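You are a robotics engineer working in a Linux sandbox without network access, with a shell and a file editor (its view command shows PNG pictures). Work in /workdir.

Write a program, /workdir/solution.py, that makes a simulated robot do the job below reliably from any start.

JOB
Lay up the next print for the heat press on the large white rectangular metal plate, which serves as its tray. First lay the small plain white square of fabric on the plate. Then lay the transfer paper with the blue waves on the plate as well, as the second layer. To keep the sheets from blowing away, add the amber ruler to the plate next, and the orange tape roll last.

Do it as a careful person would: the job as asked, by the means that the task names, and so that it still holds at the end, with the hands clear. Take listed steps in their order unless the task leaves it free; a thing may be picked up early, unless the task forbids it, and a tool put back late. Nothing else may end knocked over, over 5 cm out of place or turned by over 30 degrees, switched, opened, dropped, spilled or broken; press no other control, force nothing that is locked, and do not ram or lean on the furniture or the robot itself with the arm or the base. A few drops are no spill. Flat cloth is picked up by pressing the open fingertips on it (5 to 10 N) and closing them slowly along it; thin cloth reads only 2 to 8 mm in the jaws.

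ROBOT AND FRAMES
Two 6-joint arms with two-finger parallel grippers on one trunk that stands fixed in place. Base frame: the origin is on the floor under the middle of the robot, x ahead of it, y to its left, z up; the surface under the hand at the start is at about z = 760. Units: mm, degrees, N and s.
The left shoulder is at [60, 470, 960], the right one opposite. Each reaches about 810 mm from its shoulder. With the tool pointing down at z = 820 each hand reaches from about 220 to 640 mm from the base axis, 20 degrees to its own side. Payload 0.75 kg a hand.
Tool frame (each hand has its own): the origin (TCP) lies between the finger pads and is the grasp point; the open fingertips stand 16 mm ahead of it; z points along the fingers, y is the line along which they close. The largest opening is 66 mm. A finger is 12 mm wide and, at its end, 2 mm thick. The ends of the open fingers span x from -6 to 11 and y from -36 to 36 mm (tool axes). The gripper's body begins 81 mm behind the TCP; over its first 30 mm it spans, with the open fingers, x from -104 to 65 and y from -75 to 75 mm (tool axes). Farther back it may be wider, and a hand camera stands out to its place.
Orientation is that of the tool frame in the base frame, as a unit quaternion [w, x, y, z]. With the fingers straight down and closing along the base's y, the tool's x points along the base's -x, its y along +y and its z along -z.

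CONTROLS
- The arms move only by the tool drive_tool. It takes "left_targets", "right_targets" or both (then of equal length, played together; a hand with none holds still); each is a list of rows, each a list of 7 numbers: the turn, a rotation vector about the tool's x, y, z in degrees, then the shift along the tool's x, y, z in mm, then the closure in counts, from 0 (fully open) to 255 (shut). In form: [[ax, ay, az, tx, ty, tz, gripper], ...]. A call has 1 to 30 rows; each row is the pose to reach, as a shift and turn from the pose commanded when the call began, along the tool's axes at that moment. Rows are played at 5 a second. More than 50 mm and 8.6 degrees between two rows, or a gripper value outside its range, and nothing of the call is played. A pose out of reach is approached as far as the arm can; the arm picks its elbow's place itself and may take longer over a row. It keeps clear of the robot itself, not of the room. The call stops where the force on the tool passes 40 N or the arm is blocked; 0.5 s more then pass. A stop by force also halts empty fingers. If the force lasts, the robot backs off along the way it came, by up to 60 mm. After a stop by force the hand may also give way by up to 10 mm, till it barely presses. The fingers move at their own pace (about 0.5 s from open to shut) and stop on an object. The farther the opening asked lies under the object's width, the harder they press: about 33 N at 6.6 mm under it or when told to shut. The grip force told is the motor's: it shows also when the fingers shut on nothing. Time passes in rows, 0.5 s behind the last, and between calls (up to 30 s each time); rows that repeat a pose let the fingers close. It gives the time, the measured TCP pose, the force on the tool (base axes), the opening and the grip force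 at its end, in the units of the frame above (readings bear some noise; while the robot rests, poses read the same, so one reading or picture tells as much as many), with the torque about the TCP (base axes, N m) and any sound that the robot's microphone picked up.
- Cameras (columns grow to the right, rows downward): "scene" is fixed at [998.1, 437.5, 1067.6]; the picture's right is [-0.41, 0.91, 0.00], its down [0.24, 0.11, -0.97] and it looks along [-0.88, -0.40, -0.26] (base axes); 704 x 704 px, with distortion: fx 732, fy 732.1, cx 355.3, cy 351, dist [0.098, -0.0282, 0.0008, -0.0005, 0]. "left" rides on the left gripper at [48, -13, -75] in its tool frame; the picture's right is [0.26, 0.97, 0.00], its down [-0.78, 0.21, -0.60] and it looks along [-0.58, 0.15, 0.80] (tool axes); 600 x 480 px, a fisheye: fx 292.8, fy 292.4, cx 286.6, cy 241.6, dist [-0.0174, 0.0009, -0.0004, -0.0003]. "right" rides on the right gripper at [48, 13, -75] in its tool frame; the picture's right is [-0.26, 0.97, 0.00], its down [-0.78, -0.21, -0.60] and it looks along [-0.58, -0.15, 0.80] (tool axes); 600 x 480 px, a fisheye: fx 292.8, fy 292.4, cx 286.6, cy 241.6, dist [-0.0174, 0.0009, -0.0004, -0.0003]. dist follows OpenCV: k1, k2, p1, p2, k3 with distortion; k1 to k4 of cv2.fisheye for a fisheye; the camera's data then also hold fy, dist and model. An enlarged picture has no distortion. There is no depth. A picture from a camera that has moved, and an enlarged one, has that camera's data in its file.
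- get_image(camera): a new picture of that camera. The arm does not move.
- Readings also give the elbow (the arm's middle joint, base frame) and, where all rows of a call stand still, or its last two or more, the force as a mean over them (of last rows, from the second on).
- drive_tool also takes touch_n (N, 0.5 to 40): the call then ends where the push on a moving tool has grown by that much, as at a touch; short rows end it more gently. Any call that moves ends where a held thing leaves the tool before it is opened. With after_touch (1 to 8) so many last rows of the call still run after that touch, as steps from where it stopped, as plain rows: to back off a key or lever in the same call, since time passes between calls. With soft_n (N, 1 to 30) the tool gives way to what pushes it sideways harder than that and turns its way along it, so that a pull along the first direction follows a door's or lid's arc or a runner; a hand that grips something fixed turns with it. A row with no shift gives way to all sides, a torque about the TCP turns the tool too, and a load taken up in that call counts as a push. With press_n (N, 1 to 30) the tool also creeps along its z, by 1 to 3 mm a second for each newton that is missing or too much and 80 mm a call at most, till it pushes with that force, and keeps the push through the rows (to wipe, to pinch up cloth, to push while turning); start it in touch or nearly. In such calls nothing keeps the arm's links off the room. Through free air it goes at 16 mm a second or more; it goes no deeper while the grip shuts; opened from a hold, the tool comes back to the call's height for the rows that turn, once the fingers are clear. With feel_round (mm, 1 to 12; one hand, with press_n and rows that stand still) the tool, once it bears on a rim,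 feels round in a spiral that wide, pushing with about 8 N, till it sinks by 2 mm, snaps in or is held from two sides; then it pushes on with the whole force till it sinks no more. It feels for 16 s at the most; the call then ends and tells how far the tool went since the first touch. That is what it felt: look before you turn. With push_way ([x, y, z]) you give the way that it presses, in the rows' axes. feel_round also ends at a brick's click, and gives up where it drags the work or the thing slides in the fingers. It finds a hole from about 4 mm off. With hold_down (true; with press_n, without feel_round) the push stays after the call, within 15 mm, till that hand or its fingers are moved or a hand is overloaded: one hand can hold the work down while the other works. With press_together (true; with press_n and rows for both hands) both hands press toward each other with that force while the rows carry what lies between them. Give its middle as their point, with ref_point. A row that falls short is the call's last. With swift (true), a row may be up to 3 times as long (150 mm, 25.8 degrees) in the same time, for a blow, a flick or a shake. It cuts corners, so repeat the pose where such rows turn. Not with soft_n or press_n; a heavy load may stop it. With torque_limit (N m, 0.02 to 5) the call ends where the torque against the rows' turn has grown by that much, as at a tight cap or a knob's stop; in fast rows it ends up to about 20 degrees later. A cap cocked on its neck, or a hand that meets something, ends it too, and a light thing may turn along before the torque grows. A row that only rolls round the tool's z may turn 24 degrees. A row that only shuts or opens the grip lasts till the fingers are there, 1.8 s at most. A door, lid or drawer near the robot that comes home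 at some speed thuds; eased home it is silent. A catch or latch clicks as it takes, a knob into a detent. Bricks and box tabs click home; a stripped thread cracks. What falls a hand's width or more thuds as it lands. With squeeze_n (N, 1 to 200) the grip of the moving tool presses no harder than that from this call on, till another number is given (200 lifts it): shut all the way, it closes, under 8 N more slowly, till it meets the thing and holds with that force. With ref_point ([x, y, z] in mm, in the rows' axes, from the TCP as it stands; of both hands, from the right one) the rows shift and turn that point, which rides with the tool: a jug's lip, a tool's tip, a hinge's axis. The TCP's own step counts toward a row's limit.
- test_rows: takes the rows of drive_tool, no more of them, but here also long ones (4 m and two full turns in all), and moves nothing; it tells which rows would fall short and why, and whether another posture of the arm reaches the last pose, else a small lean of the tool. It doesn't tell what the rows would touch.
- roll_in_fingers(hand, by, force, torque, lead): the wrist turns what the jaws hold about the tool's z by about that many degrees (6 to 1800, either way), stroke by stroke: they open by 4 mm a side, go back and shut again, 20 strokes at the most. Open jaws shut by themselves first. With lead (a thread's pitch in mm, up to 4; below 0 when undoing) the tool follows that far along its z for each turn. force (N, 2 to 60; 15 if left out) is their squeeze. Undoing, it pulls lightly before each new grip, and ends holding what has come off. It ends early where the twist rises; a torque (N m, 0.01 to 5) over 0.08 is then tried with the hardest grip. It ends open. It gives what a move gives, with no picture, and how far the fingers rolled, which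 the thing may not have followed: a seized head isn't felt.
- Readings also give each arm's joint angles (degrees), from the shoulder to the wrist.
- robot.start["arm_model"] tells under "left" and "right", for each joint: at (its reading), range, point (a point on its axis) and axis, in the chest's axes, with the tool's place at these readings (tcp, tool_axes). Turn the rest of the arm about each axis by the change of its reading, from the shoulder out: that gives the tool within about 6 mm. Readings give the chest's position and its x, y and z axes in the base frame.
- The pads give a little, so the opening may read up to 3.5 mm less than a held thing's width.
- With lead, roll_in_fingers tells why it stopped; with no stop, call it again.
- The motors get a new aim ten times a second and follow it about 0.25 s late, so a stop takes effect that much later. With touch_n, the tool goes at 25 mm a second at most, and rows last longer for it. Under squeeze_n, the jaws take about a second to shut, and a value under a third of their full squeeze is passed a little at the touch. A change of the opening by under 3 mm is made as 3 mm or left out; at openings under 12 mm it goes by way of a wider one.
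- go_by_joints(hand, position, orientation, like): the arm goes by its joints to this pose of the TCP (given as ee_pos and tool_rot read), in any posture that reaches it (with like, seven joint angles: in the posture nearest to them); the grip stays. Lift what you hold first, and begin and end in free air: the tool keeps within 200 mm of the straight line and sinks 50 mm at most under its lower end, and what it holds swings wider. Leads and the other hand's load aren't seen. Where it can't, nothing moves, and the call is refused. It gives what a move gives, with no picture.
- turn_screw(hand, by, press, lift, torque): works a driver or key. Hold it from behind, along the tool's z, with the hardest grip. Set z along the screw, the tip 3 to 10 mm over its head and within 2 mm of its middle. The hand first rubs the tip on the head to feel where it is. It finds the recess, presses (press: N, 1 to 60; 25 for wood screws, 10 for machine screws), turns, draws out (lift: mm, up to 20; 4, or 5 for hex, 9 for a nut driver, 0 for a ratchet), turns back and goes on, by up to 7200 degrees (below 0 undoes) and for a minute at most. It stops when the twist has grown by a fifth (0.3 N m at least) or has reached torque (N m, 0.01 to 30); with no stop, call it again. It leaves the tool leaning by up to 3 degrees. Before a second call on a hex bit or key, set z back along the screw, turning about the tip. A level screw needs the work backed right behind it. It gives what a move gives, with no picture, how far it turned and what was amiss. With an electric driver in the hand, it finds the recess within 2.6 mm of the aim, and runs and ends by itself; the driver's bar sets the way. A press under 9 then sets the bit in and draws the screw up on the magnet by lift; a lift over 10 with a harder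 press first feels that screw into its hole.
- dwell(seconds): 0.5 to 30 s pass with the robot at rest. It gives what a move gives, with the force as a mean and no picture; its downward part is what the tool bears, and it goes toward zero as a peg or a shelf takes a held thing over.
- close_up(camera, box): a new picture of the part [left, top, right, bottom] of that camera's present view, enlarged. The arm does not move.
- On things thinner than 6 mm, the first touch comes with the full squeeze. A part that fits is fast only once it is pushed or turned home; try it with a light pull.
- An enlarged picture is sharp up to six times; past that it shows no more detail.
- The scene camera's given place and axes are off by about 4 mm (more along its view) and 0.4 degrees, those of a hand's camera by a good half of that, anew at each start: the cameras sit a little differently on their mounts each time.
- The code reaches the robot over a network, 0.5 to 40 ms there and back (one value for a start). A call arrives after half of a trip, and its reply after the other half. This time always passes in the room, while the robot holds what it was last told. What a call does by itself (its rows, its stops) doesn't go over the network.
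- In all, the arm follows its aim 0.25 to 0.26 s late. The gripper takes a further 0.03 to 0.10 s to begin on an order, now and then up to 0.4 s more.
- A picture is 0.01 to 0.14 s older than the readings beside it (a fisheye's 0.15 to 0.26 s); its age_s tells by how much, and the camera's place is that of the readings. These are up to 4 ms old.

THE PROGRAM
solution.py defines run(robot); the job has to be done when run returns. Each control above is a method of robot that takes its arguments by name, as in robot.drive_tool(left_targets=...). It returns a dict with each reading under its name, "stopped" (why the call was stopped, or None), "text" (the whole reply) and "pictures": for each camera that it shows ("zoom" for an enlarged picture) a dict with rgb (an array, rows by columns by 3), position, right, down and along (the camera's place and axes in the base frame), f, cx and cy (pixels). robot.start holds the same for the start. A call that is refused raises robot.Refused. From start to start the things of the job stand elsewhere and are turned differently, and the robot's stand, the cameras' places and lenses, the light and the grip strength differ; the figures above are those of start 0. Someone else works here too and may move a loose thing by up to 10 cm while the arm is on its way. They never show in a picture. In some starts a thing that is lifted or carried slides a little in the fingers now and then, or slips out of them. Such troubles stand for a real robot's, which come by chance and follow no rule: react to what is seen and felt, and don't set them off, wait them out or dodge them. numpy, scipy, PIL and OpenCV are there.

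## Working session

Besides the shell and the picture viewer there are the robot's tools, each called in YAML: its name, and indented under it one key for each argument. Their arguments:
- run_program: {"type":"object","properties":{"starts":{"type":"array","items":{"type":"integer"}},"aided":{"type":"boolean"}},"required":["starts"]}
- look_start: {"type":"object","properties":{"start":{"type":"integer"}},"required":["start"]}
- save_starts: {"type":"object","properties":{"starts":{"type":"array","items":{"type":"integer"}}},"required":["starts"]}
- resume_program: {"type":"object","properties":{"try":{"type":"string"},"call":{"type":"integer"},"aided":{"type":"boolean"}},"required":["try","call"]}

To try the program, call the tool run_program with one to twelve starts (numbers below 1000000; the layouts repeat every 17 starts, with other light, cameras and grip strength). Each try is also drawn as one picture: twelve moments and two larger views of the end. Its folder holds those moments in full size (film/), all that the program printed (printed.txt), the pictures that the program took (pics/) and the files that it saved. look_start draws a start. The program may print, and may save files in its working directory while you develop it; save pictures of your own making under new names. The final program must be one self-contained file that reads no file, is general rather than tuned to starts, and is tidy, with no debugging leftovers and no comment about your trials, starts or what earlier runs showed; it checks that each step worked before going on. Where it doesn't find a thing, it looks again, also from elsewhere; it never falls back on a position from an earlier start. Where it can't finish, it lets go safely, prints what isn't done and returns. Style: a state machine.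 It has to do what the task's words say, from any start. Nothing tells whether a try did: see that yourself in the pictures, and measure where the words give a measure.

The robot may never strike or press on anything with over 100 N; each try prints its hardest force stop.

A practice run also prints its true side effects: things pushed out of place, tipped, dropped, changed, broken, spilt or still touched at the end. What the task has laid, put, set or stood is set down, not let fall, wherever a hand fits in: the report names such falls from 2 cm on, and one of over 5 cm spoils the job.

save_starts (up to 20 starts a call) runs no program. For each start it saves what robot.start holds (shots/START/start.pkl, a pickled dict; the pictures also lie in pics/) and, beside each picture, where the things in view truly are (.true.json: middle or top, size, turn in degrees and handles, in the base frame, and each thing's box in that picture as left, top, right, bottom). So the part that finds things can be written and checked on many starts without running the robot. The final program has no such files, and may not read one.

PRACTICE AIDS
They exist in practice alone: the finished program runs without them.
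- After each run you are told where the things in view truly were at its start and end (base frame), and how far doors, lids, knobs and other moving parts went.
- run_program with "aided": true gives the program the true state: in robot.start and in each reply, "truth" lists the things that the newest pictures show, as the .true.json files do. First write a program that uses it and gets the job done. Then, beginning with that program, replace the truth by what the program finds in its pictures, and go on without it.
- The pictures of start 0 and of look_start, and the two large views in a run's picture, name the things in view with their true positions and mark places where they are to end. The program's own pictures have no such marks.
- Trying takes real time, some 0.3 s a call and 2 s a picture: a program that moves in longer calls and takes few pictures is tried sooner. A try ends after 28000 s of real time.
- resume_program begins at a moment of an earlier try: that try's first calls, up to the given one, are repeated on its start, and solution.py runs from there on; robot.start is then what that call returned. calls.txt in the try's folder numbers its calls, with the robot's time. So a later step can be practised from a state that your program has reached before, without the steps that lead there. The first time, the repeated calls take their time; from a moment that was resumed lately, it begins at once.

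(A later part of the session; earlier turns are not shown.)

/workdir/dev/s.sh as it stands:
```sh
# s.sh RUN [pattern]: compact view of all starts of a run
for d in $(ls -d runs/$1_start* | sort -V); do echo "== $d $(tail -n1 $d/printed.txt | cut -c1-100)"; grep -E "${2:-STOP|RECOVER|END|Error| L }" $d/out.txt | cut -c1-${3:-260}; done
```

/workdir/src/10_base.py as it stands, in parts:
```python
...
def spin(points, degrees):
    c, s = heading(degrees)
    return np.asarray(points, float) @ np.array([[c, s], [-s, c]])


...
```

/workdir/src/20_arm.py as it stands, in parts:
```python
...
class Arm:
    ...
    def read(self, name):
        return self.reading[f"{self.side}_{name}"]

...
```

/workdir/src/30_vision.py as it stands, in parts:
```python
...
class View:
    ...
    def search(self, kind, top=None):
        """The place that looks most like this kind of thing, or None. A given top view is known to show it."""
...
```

```bash
cd /workdir && sh dev/s.sh 018 'STOP|RECOVER ->|END|Error| L |DRAG|ASIDE' 250
```

```text
== runs/018_start187 The print is laid up.
118 END pla at 339 118 y194 on fab -7 -0 y-4 open 1.00 top 4 cz [2, 2, 2, 2] | wav 11 -3 y9 open 1.00 top 10 cz [1, 3, 3, 3] | rul 4 -31 y3 z [3, 6] tilt 0 | tap -0 12 y-42 z [6, 18] tilt 0
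== runs/018_start188 The print is laid up.
 76    STOP stopped in row 8 (left hand): the held thing left the tool; the commanded pose is now the measured one
 77 RECOVER -> CHECK 
 95    STOP stopped in row 14 (left hand): the held thing left the tool; the commanded pose is now the measured one
 96 RECOVER -> CHECK 
147 END pla at 401 129 y204 on fab 2 -1 y10 open 1.00 top 5 cz [5, 3, 2, 2] | wav 8 -5 y-1 open 0.93 top 15 cz [9, 1, 3, 2] | rul 6 -26 y5 z [3, 8] tilt 2 | tap -0 12 y-40 z [7, 20] tilt 1
== runs/018_start189 Not done: fabric square, wave transfer, ruler, tape roll
  5 PLAN -> APPROACH DRAG fabric square right grip [15.0, 0.0] y120 o14 lean 5/5 berth [521.0, -221.0, -86.0] tw -5/7 st 549/499 cost inf
 15 APPROACH -> DRAG 
 20 DRAG -> CHECK 
 25 PLAN -> APPROACH DRAG fabric square right grip [-15.0, 0.0] y120 o14 lean 0/0 berth [413.0, -273.0, -88.0] tw 1/0 st 542/412 cost inf
 31 APPROACH -> DRAG 
 36 DRAG -> CHECK 
 41 PLAN -> APPROACH DRAG fabric square right grip [-15.0, 0.0] y120 o14 lean 0/0 berth [311.0, -329.0, -88.0] tw 0/0 st 425/295 cost inf
 47 APPROACH -> DRAG 
 52 DRAG -> CHECK 
 58 END pla at 512 50 y0 onpla fab -194 -372 y2 open 1.00 top 1 cz [1, 1, 1, 1] | wav -142 -140 y-5 open 1.00 top 0 cz [0, 0, 0, 0] | rul 70 170 y0 z [0, 3] tilt 0 | tap -23 130 y37 z [0, 12] tilt 0
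== runs/018_start192 The print is laid up.
 77    STOP stopped in row 7 (left hand): the held thing left the tool; the commanded pose is now the measured one
 78 RECOVER -> CHECK 
106 END pla at 389 114 y173 on fab 16 -15 y23 open 0.94 top 4 cz [2, 2, 2, 2] | wav 3 -2 y1 open 1.00 top 20 cz [20, 3, 1, 3] | rul 7 25 y0 z [1, 9] tilt 4 | tap 1 -12 y-17 z [4, 26] tilt 4
== runs/018_start193 The print is laid up.
114 END pla at 367 104 y162 on fab 15 -8 y29 open 0.98 top 4 cz [2, 2, 4, 2] | wav 12 16 y11 open 0.96 top 30 cz [1, 3, 1, 30] | rul 3 30 y1 z [1, 9] tilt 3 | tap 1 -7 y-13 z [5, 25] tilt 4
== runs/018_start194 The print is laid up.
119 END pla at 385 150 y164 on fab -5 3 y-0 open 1.00 top 4 cz [2, 2, 2, 2] | wav 3 -1 y3 open 1.00 top 15 cz [1, 2, 2, 1] | rul -0 -25 y-1 z [3, 7] tilt 2 | tap -3 15 y-41 z [5, 24] tilt 3
== runs/018_start195 The print is laid up.
117 END pla at 431 50 y0 onpla fab -13 9 y29 open 0.93 top 7 cz [2, 2, 2, 2] | wav -6 -7 y2 open 1.00 top 16 cz [1, 4, 3, 3] | rul -6 23 y-1 z [3, 8] tilt 5 | tap 0 -12 y-23 z [5, 27] tilt 5
== runs/018_start197 The print is laid up.
 81    STOP stopped in row 15 (left hand): the held thing left the tool; the commanded pose is now the measured one
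 82 RECOVER -> CHECK 
 99    STOP stopped in row 5 (left hand): the held thing left the tool; the commanded pose is now the measured one
100 RECOVER -> CHECK 
126 END pla at 447 50 y0 onpla fab 6 -2 y4 open 1.00 top 4 cz [2, 4, 2, 2] | wav 20 1 y1 open 1.00 top 14 cz [6, 1, 3, 2] | rul -7 30 y8 z [2, 6] tilt 1 | tap 1 -5 y-30 z [4, 26] tilt 4
== runs/018_start198 The print is laid up.
122 END pla at 426 43 y179 onp fab -9 -0 y6 open 1.00 top 4 cz [2, 4, 2, 2] | wav 7 -10 y2 open 1.00 top 12 cz [1, 2, 1, 1] | rul 2 -31 y3 z [2, 9] tilt 7 | tap -1 18 y8 z [0, 25] tilt 6
== runs/018_start200 The print is laid up.
 89    STOP stopped in row 5 (left hand): the held thing left the tool; the commanded pose is now the measured one
 91 RECOVER -> CHECK 
117 END pla at 383 147 y166 on fab 1 -28 y21 open 0.89 top 6 cz [2, 2, 2, 2] | wav -2 1 y-9 open 1.00 top 15 cz [1, 1, 3, 3] | rul -1 -28 y3 z [2, 7] tilt 2 | tap 0 11 y24 z [6, 21] tilt 2
== runs/018_start202 The print is laid up.
120 END pla at 320 19 y252 onp fab -0 -10 y3 open 1.00 top 4 cz [2, 2, 2, 2] | wav 6 -3 y-1 open 1.00 top 15 cz [2, 1, 3, 3] | rul 0 16 y2 z [3, 7] tilt 2 | tap -0 -15 y21 z [6, 26] tilt 5
== runs/018_start203 The print is laid up.
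136 END pla at 297 29 y269 onp fab -11 10 y4 open 1.00 top 3 cz [2, 2, 2, 3] | wav -6 10 y4 open 1.00 top 15 cz [1, 2, 3, 3] | rul -3 18 y2 z [3, 7] tilt 3 | tap 0 -11 y-17 z [5, 25] tilt 4
```

```bash
cd /workdir && cat dev/tp.py; cat dev/fh.py; python dev/fh.py 018; sh dev/s.sh 018 'APPROACH LAY fabric' 170 | grep -v '^==' 
```

```text
# offline planning on the true layouts
import sys,pickle,glob,json,time,numpy as np
sys.path.insert(0,'.')
import solution as S
N={S.PLATE:'blank photo plate',S.FABRIC:'blank fabric patch',S.PAPER:'wave transfer',S.RULER:'amber ruler',S.TAPE:'heat tape roll'}
class R: pass
for s in map(int,sys.argv[1:]) if sys.argv[1:] else range(17):
    T={}
    for f in glob.glob(f'shots/{s}/pics/*.true.json')+glob.glob(f'shots/{s}/*.true.json'):
        d=json.load(open(f)); d=d if isinstance(d,list) else d.get('things',d)
        for t in d: T[t['name']]=t
    r=R(); r.start=pickle.load(open(f'shots/{s}/start.pkl','rb')); j=S.Job(r); tb=j.table
    for k,n in N.items():
        t=T[n]
        if 'own_corners' in t: c=np.array(t['own_corners']); p=np.r_[c.mean(0)[:2],S.bearing(c[1]-c[0]+c[2]-c[3])]
        else: p=np.r_[t['centre'][:2],t['yaw']+(90 if k is S.PLATE else 0)]
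        tb.expect(k,p)
    o='%2d'%s; t0=time.time()
    for k in S.LAYERS:
        p=j.planner.plan(S.Errand.LAY,k,True); c=j.planner.cost
        if not p: o+=' | none'; continue
        o+=' | %s %4.1f l%2d/%2d s%d/%d'%(p.arm.side[0],c,p.pick_lean,p.put_lean,p.arm.stretch(p.pick(tb)),p.arm.stretch(p.put(tb)))
        if p.errand!=S.Errand.LAY: o+=' DRAG %s'%(p.berth,)
        if k is S.PAPER:
            al,ac=S.spin(p.grip.held,p.berth[2]); tb.creases.add(round(S.bearing(p.grip.held))%360); o+=' c%2d'%(np.sign(ac) if abs(ac)>abs(al) else 0)
        if k is S.RULER: o+=' v%3d'%p.berth[1]
        tb.expect(k,p.target(tb)); tb.laid.append(k)
    print(o,'%.0fs'%(time.time()-t0))
# the fabric in the target's frame (x: from its middle towards the pinch) at the low pose and after release; hand drift
import sys,pickle,glob,re,numpy as np
exec(open('src/10_base.py').read()); exec(open('src/30_vision.py').read())
for d in sorted(sum((glob.glob(f'runs/{a}_start*') for a in sys.argv[1:]),[])):
    st,rec=pickle.load(open(d+'/log.pkl','rb')); L=open(d+'/out.txt').read().split('\n')
    calls=[int(l[:3]) for l in L if ' H fab' in l]
    if len(calls)<3: continue
    calls=calls[-3:]+[int(l[:3]) for l in L if ' T ' in l and int(l[:3])>calls[-1]][:1]
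    R={int(r[0][1:]):r for r in rec}; pl_=[l for l in L if 'APPROACH LAY fab' in l][-1]
    g=eval(re.search(r'grip (\[.*?\])',pl_).group(1)); be=eval(re.search(r'berth (\[.*?\])',pl_).group(1))
    p={t['name']:t for t in R[calls[2]][4]}['blank photo plate']; pl=np.r_[p['centre'][:2],p['yaw']+90]
    r=R[calls[2]]; w=to_own(np.array(r[2][r[1]+'_ee_pos']),pl); fr=np.r_[pl[:2],pl[2]+90*round(bearing(w)/90)]
    o=d[-4:]+' '+pl_[pl_.find('square')+7:][:1]+' '+re.search(r'lean \S+',pl_).group(0)[5:].ljust(6)+re.search(r'st \S+',pl_).group(0)
    for c in calls[1:]:
        f={t['name']:t for t in R[c][4]}['blank fabric patch']; q=np.array(f['own_corners'])
        o+=' | %3d,%3d y%3d o%.2f'%(*to_own(q.mean(0),fr),wrap(bearing(q[1]-q[0]+q[2]-q[3])-pl[2],90),f['lies_open'])
    P=[np.array([float(x) for x in re.search(r'\((\S+) (\S+) h(\S+)',l).groups()]) for l in L if l[:3].strip().isdigit() and calls[2]<=int(l[:3])<calls[3] and ('look' in l or 'press' in l or 'fingers' in l) and '(' in l]
    o+=' | drift '+' '.join('%d,%d h%d'%(*spin(x[:2]-P[0][:2],-fr[2]),x[2]) for x in P[1:])
    print(o)
t187 r 15/40 st 485/564 | -54, -1 y 33 o0.24 |  -8, -5 y 12 o0.59 |   5,  2 y -4 o1.00 | drift 1,2 h2 2,4 h1
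t188 l 35/20 st 568/485 | -40, -8 y  1 o0.40 |   7,  0 y  6 o0.89 |  -1,  0 y  6 o1.00 | drift 1,1 h1 3,2 h1
t192 l 35/20 st 558/442 | -51, -2 y -2 o0.32 | -13,-10 y 23 o0.65 | -11, -6 y 25 o0.88 | drift 1,1 h1 2,3 h0
t193 l 35/20 st 561/430 | -48, -5 y  0 o0.24 | -10,-12 y 20 o0.64 |  -7,-10 y 26 o0.92 | drift 1,2 h3 2,5 h1
t194 l 25/15 st 548/415 | -32, -4 y  3 o0.35 |  10,  0 y  2 o0.81 |   1,  4 y  1 o1.00 | drift 1,2 h2 2,6 h1
t195 l 35/20 st 568/534 | -46, -6 y 12 o0.27 |   1, -2 y 14 o0.49 | -10, -5 y 25 o0.92 | drift 2,2 h3 4,4 h0
t197 r 15/40 st 516/561 | -49, 14 y-17 o0.31 |   6,  0 y -5 o0.78 |   5,  0 y  4 o1.00 | drift 1,2 h1 2,5 h1
t198 r 10/35 st 464/554 | -38,  6 y-34 o0.29 |  10, -3 y-10 o0.79 |   7,  1 y  4 o1.00 | drift 1,2 h3 0,4 h3
t200 l 25/15 st 547/417 | -49,-11 y  3 o0.22 |  -6, -3 y 14 o0.62 | -14, -3 y 21 o0.90 | drift 1,1 h5 2,3 h3
t202 r 5/10  st 503/512 | -40, -4 y  1 o0.30 |   7, -2 y  0 o0.82 |   6, -4 y  4 o1.00 | drift -1,-3 h0 -1,-3 h0
t203 r 5/10  st 542/511 | -40,  0 y 21 o0.29 |   3,  0 y  3 o0.73 |   0, -4 y  2 o1.00 | drift -1,-2 h0 -3,-3 h0
  8 PLAN -> APPROACH LAY fabric square right grip [0.0, 18.0] y180 o28 lean 15/40 berth [0.0, 0.0, 270.0] tw 59/50 st 485/564 cost 13.2
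  5 PLAN -> APPROACH LAY fabric square left grip [-0.0, -18.0] y360 o28 lean 35/20 berth [0.0, 0.0, 0.0] tw -42/77 st 568/485 cost 9.6
  5 PLAN -> APPROACH LAY fabric square left grip [-0.0, -18.0] y360 o28 lean 35/20 berth [0.0, 0.0, 0.0] tw -41/48 st 558/442 cost 7.7
  8 PLAN -> APPROACH LAY fabric square left grip [-0.0, -18.0] y360 o28 lean 35/20 berth [0.0, 0.0, 0.0] tw -41/39 st 561/430 cost 8.1
  5 PLAN -> APPROACH LAY fabric square left grip [-0.0, -18.0] y360 o28 lean 25/15 berth [0.0, 0.0, 0.0] tw -35/35 st 548/415 cost 3.6
  5 PLAN -> APPROACH LAY fabric square left grip [-0.0, -18.0] y360 o28 lean 35/20 berth [0.0, 0.0, 0.0] tw -35/55 st 568/534 cost 9.4
  5 PLAN -> APPROACH LAY fabric square right grip [23.0, 0.0] y90 o28 lean 15/40 berth [0.0, 0.0, 0.0] tw -38/47 st 516/561 cost 12.5
  5 PLAN -> APPROACH LAY fabric square right grip [23.0, 0.0] y90 o28 lean 10/35 berth [0.0, 0.0, 0.0] tw -37/44 st 464/554 cost 10.6
  5 PLAN -> APPROACH LAY fabric square left grip [-0.0, -18.0] y360 o28 lean 25/15 berth [0.0, 0.0, 0.0] tw -35/37 st 547/417 cost 3.6
  5 PLAN -> APPROACH LAY fabric square right grip [-23.0, 0.0] y90 o28 lean 5/10 berth [0.0, 0.0, 270.0] tw -39/9 st 503/512 cost 0.6
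  5 PLAN -> APPROACH LAY fabric square right grip [-23.0, 0.0] y90 o28 lean 5/10 berth [0.0, 0.0, 90.0] tw -36/23 st 542/511 cost 0.6
```

View /workdir/runs/018_start193/film.png

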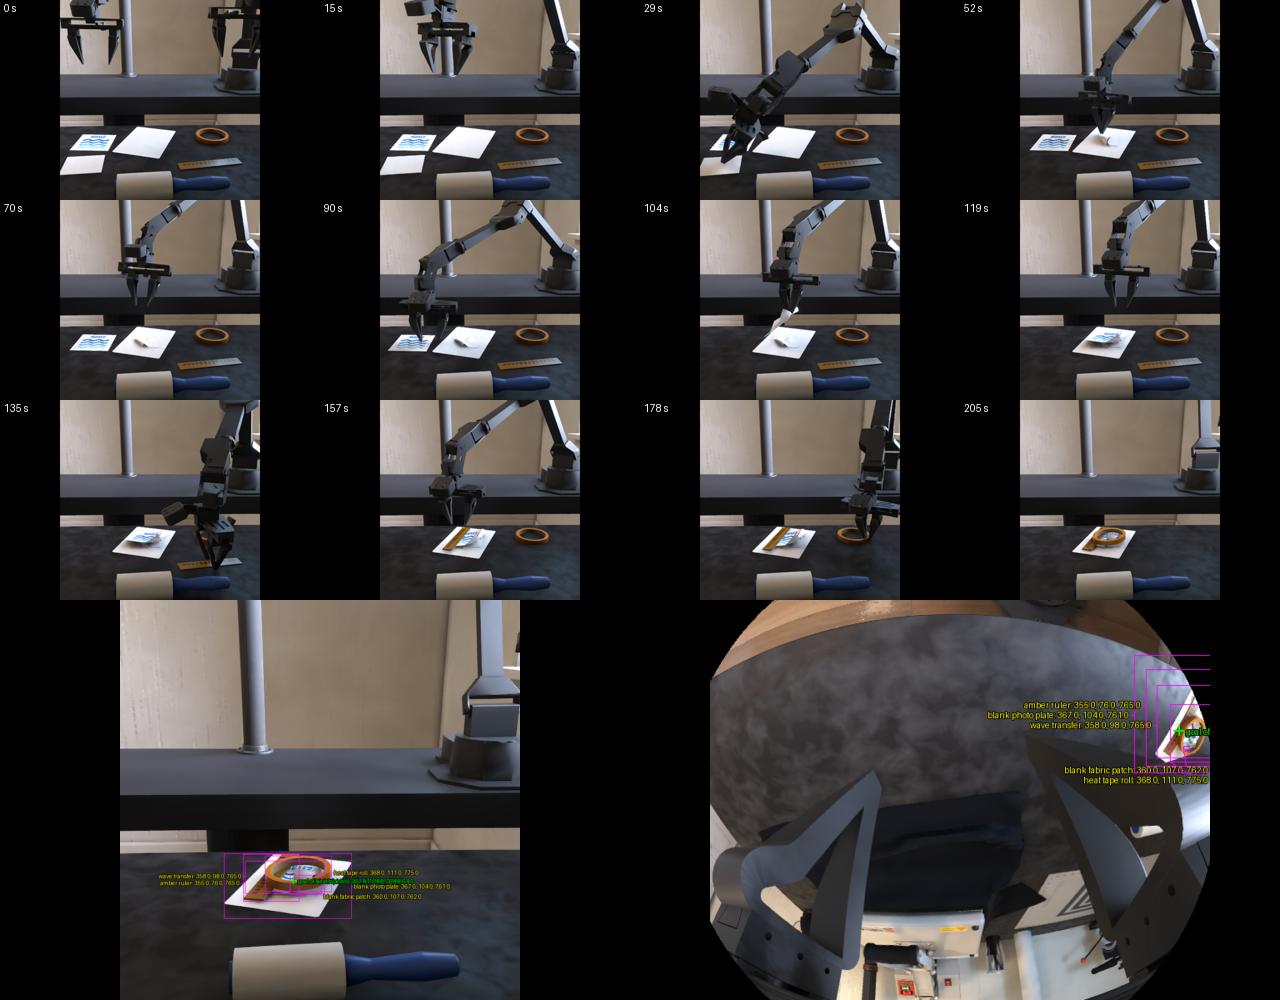

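```bash
cd /workdir && cat > dev/fc.py <<'EOF'
# fabric corners in the hand's level frame (x: lean direction, y: closing) at each look while held
import sys,pickle,glob,re,numpy as np
exec(open('src/10_base.py').read())
for a in sys.argv[1:]:
    d='runs/%s_start%s'%tuple(a.split(':')); st,rec=pickle.load(open(d+'/log.pkl','rb')); L=open(d+'/out.txt').read().split('\n')
    R={int(r[0][1:]):r for r in rec}; calls=[int(l[:3]) for l in L if ' H fab' in l]; calls+=[int(l[:3]) for l in L if ' T ' in l and int(l[:3])>calls[-1]][:1]
    print(a)
    for c in calls:
        l=[l for l in L if l[:3].strip()==str(c) and 'look' in l][0]; T={t['name']:t for t in R[c][4]}
        if c!=calls[-1]:
            x,y,h,yaw,lean=[float(v) for v in re.search(r'\((\S+) (\S+) h(\S+) y(\S+) l(\S+)',l).groups()]
            e=re.search(r'(?:pla|wav)\[(-?\d+), (-?\d+)\]',l); e=np.array([float(v) for v in e.groups()]) if e else e0; e0=e
        q=np.array(T['blank fabric patch']['own_corners']); w=spin(q[:,:2]-(np.array([x,y])-e),-yaw)
        print('  %3d h%3d l%2d'%(c,h,lean),' '.join('(%4d%4d%4d)'%(*u,z-760) for u,z in zip(w,q[:,2])),T['blank fabric patch']['lies_open'])
EOF
python dev/fc.py 018:193 018:200 018:195 018:192 018:188 018:194 018:187 018:198 018:202; grep -n "H fab" runs/018_start193/out.txt | cut -c1-20
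```

```text
018:193
   23 h 86 l36 ( -39  -7  78) (  46 -14  80) (  47   4  37) ( -41   6  37) 0.26
   25 h 89 l20 ( -42  -8  89) (  38  -1  63) (  26   2  27) ( -53  12  52) 0.24
   29 h  4 l19 ( -42  -9   5) (  23  30   2) (  32  56   3) ( -55  40   2) 0.64
   36 h  4 l19 ( -35 -30   2) (  12  23   2) (  39  63   3) ( -48  48   2) 0.92
018:200
   22 h 77 l27 ( -41 -12  73) (  45 -15  69) (  45   4  25) ( -43   7  28) 0.25
   25 h 83 l14 ( -42  -5  78) (  38   1  57) (  26   8  21) ( -51   6  39) 0.22
   29 h  6 l15 ( -40 -13   3) (  29  25  10) (  40  46  10) ( -47  44   2) 0.62
   36 h  6 l15 ( -38 -21   3) (  15  33   2) (  47  61   2) ( -42  59   2) 0.9
018:195
   19 h 89 l36 ( -38  -9  81) (  47  -2  80) (  43  25  40) ( -40   3  40) 0.25
   22 h 88 l20 ( -34 -17  93) (  36   8  58) (  18  10  22) ( -55   3  51) 0.27
   27 h  5 l19 ( -26 -23  11) (  23  25  20) (  41  28  10) ( -39  42   2) 0.49
   34 h  5 l19 ( -33 -26   2) (  22  30   2) (  42  65   2) ( -45  52   2) 0.92
018:192
   19 h 83 l36 ( -39  -8  82) (  42  -7  67) (  37  28  32) ( -44   8  40) 0.3
   21 h 87 l20 ( -38  -5  90) (  37  -8  58) (  24  14  23) ( -51  18  56) 0.32
   25 h  4 l20 ( -39  -6   7) (  18  40   6) (  33  58  16) ( -52  42   7) 0.65
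   32 h  4 l20 ( -35 -25   3) (  13  32   6) (  43  63   4) ( -45  54   2) 0.88
018:188
   21 h 84 l37 ( -38  -8  83) (  47  -5  74) (  43  19  34) ( -41  10  37) 0.28
   24 h 87 l20 ( -20 -23  91) (  33 -18  56) (   5   4  18) ( -54   7  53) 0.4
   28 h  6 l20 ( -21 -22   5) (  42 -21   2) (  36  56   5) ( -50  39   9) 0.89
   35 h  6 l20 ( -38 -21   3) (  50 -13   2) (  41  66   6) ( -46  55   2) 1.0
018:194
   21 h 83 l26 ( -39 -13  76) (  47 -11  77) (  45  11  34) ( -43   2  34) 0.24
   24 h 84 l15 ( -27 -22  90) (  32 -25  70) (  25   4  25) ( -43  -6  40) 0.35
   28 h  5 l15 ( -24 -23  12) (  30 -29   2) (  46  48   2) ( -41  37   2) 0.81
   35 h  5 l15 ( -35 -24   2) (  51 -22   2) (  51  57   2) ( -38  55   2) 1.0
018:187
   22 h 80 l15 (  44  10  31) ( -41   4  31) ( -42 -13  76) (  45  -9  72) 0.23
   25 h 82 l40 (  16  27  37) ( -18  -3  21) ( -34 -14  60) (  30  17  73) 0.24
   29 h  5 l39 (  31  39  25) ( -19  56   2) ( -38 -18   2) (  27  23  12) 0.59
   37 h  5 l39 (  56  45   3) ( -31  54   2) ( -39 -23   4) (  48 -32   5) 1.0
018:198
   21 h 84 l11 ( -39   2  29) ( -39 -10  78) (  36 -18  80) (  40   0  30) 0.2
   23 h 82 l34 ( -22  12  22) ( -30 -10  64) (  28 -19 110) (  53   4  43) 0.29
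   27 h  5 l35 ( -32  56   2) ( -35 -15   2) (  20 -29  26) (  47  45   2) 0.79
   34 h  5 l35 ( -37  58   2) ( -31 -30   4) (  47 -25   3) (  41  64   2) 1.0
018:202
   22 h 83 l 6 ( -34  15  82) ( -39  -5  29) (  39 -13  31) (  39   9  80) 0.23
   24 h 82 l 9 ( -29  22  84) ( -32  -3  26) (  43 -25  38) (  40   9  83) 0.3
   29 h  5 l 9 ( -30  19  12) ( -35 -55   2) (  43 -53   2) (  40  11   6) 0.82
   36 h  5 l 9 ( -34  21   2) ( -29 -67   2) (  49 -62   2) (  42  27   2) 1.0
30: 23       H fab a
34: 25       H fab a
40: 29       H fab a
```

```bash
cd /workdir && for s in 187 188 192 193 194 195 197 198 200 202 203; do echo == $s; grep -E "APPROACH LAY wave|H wav| T .*wav.*sound 2" runs/018_start$s/out.txt | awk '!/ T /||!n++' | sed -E 's/PLAN -> APPROACH LAY wave transfer//; s/at [-0-9]+ [-0-9]+ y[-0-9]+ onplate//; s/ +/ /g; s/T fab.*\| wav/T/' | cut -c1-150; done
```

```text
== 187
 37 left grip [-42.0, 0.0] y270 o44 lean 25/15 berth [0.0, 0.0, 90.0] tw -28/74 st 561/456 cost 4.9
 53 H wav 94 252 y-22 open 0.92 top 17 cz [4, 5, 17, 2] | held err [1, -2] y3 grip [-27.0, 2.0] 271 q0.56 s0.31
 55 H wav 94 250 y-22 open 0.88 top 89 cz [78, 82, 46, 53] | held err [1, -3] y2 grip [-27.0, 2.0] 271 q0.56 s0.31
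 58 H wav 3 -11 y-5 open 0.78 top 98 cz [87, 75, 24, 72] | held err [4, 3] y5 grip [-27.0, 2.0] 271 q0.56 s0.31
 63 H wav 6 -0 y-2 open 0.90 top 26 cz [14, 2, 21, 3] | held err [4, 0] y3 grip [-27.0, 2.0] 271 q0.56 s0.31
 68 T 10 1 y6 open 0.99 top 23 cz [17, 3, 6, 1] => sound 2 
== 188
 35 left grip [-42.0, 0.0] y270 o44 lean 10/5 berth [0.0, 0.0, 90.0] tw -35/71 st 547/513 cost 0.9
 50 H wav 111 143 y-32 open 0.88 top 27 cz [5, 8, 27, 6] | held err [5, -2] y2 grip [-30.0, 1.0] 272 q0.63 s0.33
 52 H wav 111 143 y-31 open 0.87 top 88 cz [77, 83, 52, 52] | held err [6, -2] y0 grip [-30.0, 1.0] 272 q0.63 s0.33
 55 H wav 4 -10 y2 open 0.84 top 91 cz [80, 75, 52, 36] | held err [1, 6] y-1 grip [-30.0, 1.0] 272 q0.63 s0.33
 60 H wav 3 3 y-2 open 0.90 top 27 cz [8, 4, 27, 4] | held err [0, 5] y3 grip [-30.0, 1.0] 272 q0.63 s0.33
 65 T 5 1 y-2 open 0.96 top 28 cz [24, 1, 13, 3] => sound 2 
== 192
 32 left grip [0.0, 42.0] y0 o44 lean 5/5 berth [0.0, 0.0, 0.0] tw 53/39 st 550/449 cost 0.7
 49 H wav -13 150 y-3 open 0.85 top 22 cz [19, 14, 16, 4] | held err [-8, -4] y5 grip [0.0, 30.0] 0 q0.26 s0.14
 51 H wav -18 147 y2 open 0.73 top 95 cz [92, 79, 35, 78] | held err [-12, -6] y-0 grip [0.0, 30.0] 0 q0.26 s0.14
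 53 H wav -12 8 y0 open 0.76 top 93 cz [90, 77, 30, 75] | held err [-13, -4] y0 grip [0.0, 30.0] 0 q0.26 s0.14
 58 H wav -7 -3 y-6 open 0.86 top 26 cz [22, 10, 16, 8] | held err [-8, -2] y6 grip [0.0, 30.0] 0 q0.26 s0.14
 63 T -2 -7 y0 open 0.97 top 24 cz [24, 9, 2, 21] => sound 2 
== 193
 36 left grip [0.0, 42.0] y0 o44 lean 5/5 berth [0.0, 0.0, 0.0] tw 52/30 st 551/447 cost 0.7
 52 H wav -46 134 y20 open 0.89 top 31 cz [0, 2, 3, 31] | held err [8, 8] y-9 grip [-5.0, 26.0] 3 q0.71 s0.42
 54 H wav -45 131 y25 open 0.69 top 102 cz [73, 33, 27, 102] | held err [9, 4] y-15 grip [-5.0, 26.0] 3 q0.71 s0.42
 56 H wav 3 20 y15 open 0.69 top 104 cz [76, 37, 29, 104] | held err [8, 3] y-15 grip [-5.0, 26.0] 3 q0.71 s0.42
 61 H wav 6 11 y10 open 0.88 top 33 cz [5, 4, 17, 33] | held err [9, 8] y-10 grip [-5.0, 26.0] 3 q0.71 s0.42
 66 T 8 3 y6 open 0.97 top 37 cz [2, 2, 18, 37] => sound 2 
== 194
 35 left grip [-42.0, 0.0] y270 o44 lean 0/0 berth [0.0, 0.0, 90.0] tw -27/32 st 549/468 cost 0.2
 51 H wav 15 209 y7 open 0.86 top 27 cz [6, 4, 27, 5] | held err [3, -2] y2 grip [-27.0, 0.0] 272 q0.60 s0.32
 53 H wav 14 211 y8 open 0.85 top 88 cz [78, 80, 46, 66] | held err [2, -1] y2 grip [-27.0, 0.0] 272 q0.60 s0.32
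 55 H wav 4 -12 y-1 open 0.83 top 86 cz [74, 78, 43, 85] | held err [0, -1] y1 grip [-27.0, 0.0] 272 q0.60 s0.32
 61 H wav 2 0 y-0 open 0.87 top 27 cz [6, 10, 20, 20] | held err [3, -1] y0 grip [-27.0, 0.0] 272 q0.60 s0.32
 66 T 4 0 y2 open 0.97 top 26 cz [24, 2, 11, 2] => sound 2 
== 195
 34 left grip [-42.0, 0.0] y270 o44 lean 15/20 berth [0.0, 0.0, 90.0] tw -29/55 st 552/545 cost 2.1
 47 H wav -124 -146 y-10 open 0.88 top 31 cz [1, 6, 31, 5] | held err [3, -2] y1 grip [-29.0, 2.0] 274 q0.55 s0.29
 49 H wav -130 -147 y-14 open 0.76 top 89 cz [75, 89, 28, 33] | held err [10, -1] y5 grip [-29.0, 2.0] 274 q0.55 s0.29
 52 H wav 3 4 y-6 open 0.75 top 93 cz [73, 93, 33, 34] | held err [-1, 10] y6 grip [-29.0, 2.0] 274 q0.55 s0.29
 57 H wav -3 -5 y-2 open 0.83 top 39 cz [2, 15, 39, 16] | held err [2, 4] y1 grip [-29.0, 2.0] 274 q0.55 s0.29
 62 T -8 -4 y1 open 0.98 top 24 cz [18, 12, 17, 3] => sound 2 
== 197
 37 left grip [-42.0, 0.0] y270 o44 lean 20/20 berth [0.0, 0.0, 90.0] tw -33/55 st 553/546 cost 3.0
 54 H wav -89 -176 y-11 open 0.93 top 16 cz [1, 6, 12, 0] | held err [1, 21] y5 grip [-30.0, 0.0] 270 q0.24 s0.13
 56 H wav -89 -176 y-11 open 0.92 top 88 cz [73, 78, 81, 63] | held err [1, 21] y5 grip [-30.0, 0.0] 270 q0.24 s0.13
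 58 H wav 20 6 y-6 open 0.79 top 91 cz [72, 87, 42, 33] | held err [-21, 6] y6 grip [-30.0, 0.0] 270 q0.24 s0.13
 63 H wav 18 0 y-6 open 0.89 top 23 cz [4, 17, 3, 3] | held err [-20, -1] y6 grip [-30.0, 0.0] 270 q0.24 s0.13
 68 T 16 0 y-2 open 1.00 top 15 cz [3, 3, 3, 4] => sound 2 
== 198
 34 left grip [-42.0, 0.0] y270 o44 lean 30/20 berth [0.0, 0.0, 90.0] tw -29/56 st 550/544 cost 18.2
 50 H wav 113 193 y-5 open 0.91 top 16 cz [2, 5, 16, 0] | held err [0, -2] y6 grip [-26.0, 7.0] 266 q0.48 s0.26
 52 H wav 115 194 y-8 open 0.83 top 92 cz [79, 87, 40, 64] | held err [1, -1] y8 grip [-26.0, 7.0] 266 q0.48 s0.26
 55 H wav -2 -16 y-7 open 0.79 top 96 cz [79, 73, 39, 95] | held err [0, -2] y7 grip [-26.0, 7.0] 266 q0.48 s0.26
 61 H wav 4 1 y-3 open 0.92 top 23 cz [8, 1, 14, 22] | held err [3, 1] y4 grip [-26.0, 7.0] 266 q0.48 s0.26
 66 T 8 2 y-2 open 0.99 top 17 cz [5, 9, 5, 1] => sound 2 
== 200
 36 left grip [-42.0, 0.0] y270 o44 lean 0/0 berth [0.0, 0.0, 90.0] tw -27/34 st 548/468 cost 0.2
 53 H wav 26 203 y6 open 0.86 top 32 cz [4, 8, 32, 3] | held err [5, -3] y1 grip [-29.0, 0.0] 272 q0.45 s0.24
 55 H wav 27 202 y10 open 0.81 top 84 cz [73, 77, 64, 34] | held err [4, -4] y-3 grip [-29.0, 0.0] 272 q0.45 s0.24
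 57 H wav 5 -12 y-0 open 0.86 top 88 cz [75, 81, 76, 70] | held err [1, 0] y0 grip [-29.0, 0.0] 272 q0.45 s0.24
 63 H wav 3 2 y-2 open 0.85 top 33 cz [7, 12, 33, 6] | held err [3, 1] y2 grip [-29.0, 0.0] 272 q0.45 s0.24
 68 T 1 4 y-14 open 0.95 top 30 cz [27, 3, 15, 3] => sound 2 
== 202
 36 right grip [-42.0, 0.0] y90 o44 lean 0/5 berth [0.0, 0.0, 270.0] tw 28/7 st 400/532 cost 0.2
 48 H wav 153 37 y8 open 0.92 top 18 cz [1, 3, 18, 7] | held err [4, -1] y4 grip [-29.0, -1.0] 91 q0.53 s0.29
 50 H wav 151 37 y9 open 0.83 top 87 cz [75, 78, 55, 36] | held err [5, -2] y3 grip [-29.0, -1.0] 91 q0.53 s0.29
 53 H wav -5 9 y-1 open 0.84 top 88 cz [77, 73, 49, 37] | held err [4, -3] y2 grip [-29.0, -1.0] 91 q0.53 s0.29
 61 H wav 1 -4 y-4 open 0.91 top 20 cz [9, 4, 20, 3] | held err [3, -2] y4 grip [-29.0, -1.0] 91 q0.53 s0.29
 66 T 5 -5 y-3 open 0.98 top 20 cz [16, 4, 16, 3] => sound 2 
== 203
 39 right grip [-42.0, 0.0] y90 o44 lean 0/5 berth [0.0, 0.0, 90.0] tw 33/22 st 430/526 cost 0.3
 54 H wav 165 65 y-9 open 0.93 top 17 cz [1, 4, 17, 7] | held err [3, -1] y4 grip [-30.0, -1.0] 91 q0.52 s0.28
 56 H wav 163 64 y-7 open 0.83 top 85 cz [73, 77, 52, 34] | held err [4, -2] y2 grip [-30.0, -1.0] 91 q0.52 s0.28
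 59 H wav -3 10 y-3 open 0.81 top 88 cz [77, 75, 48, 37] | held err [3, -2] y3 grip [-30.0, -1.0] 91 q0.52 s0.28
 67 H wav -1 -1 y-4 open 0.91 top 24 cz [13, 9, 14, 3] | held err [1, -2] y4 grip [-30.0, -1.0] 91 q0.52 s0.28
 72 T -1 -1 y-1 open 0.98 top 21 cz [15, 4, 15, 3] => sound 2 
```

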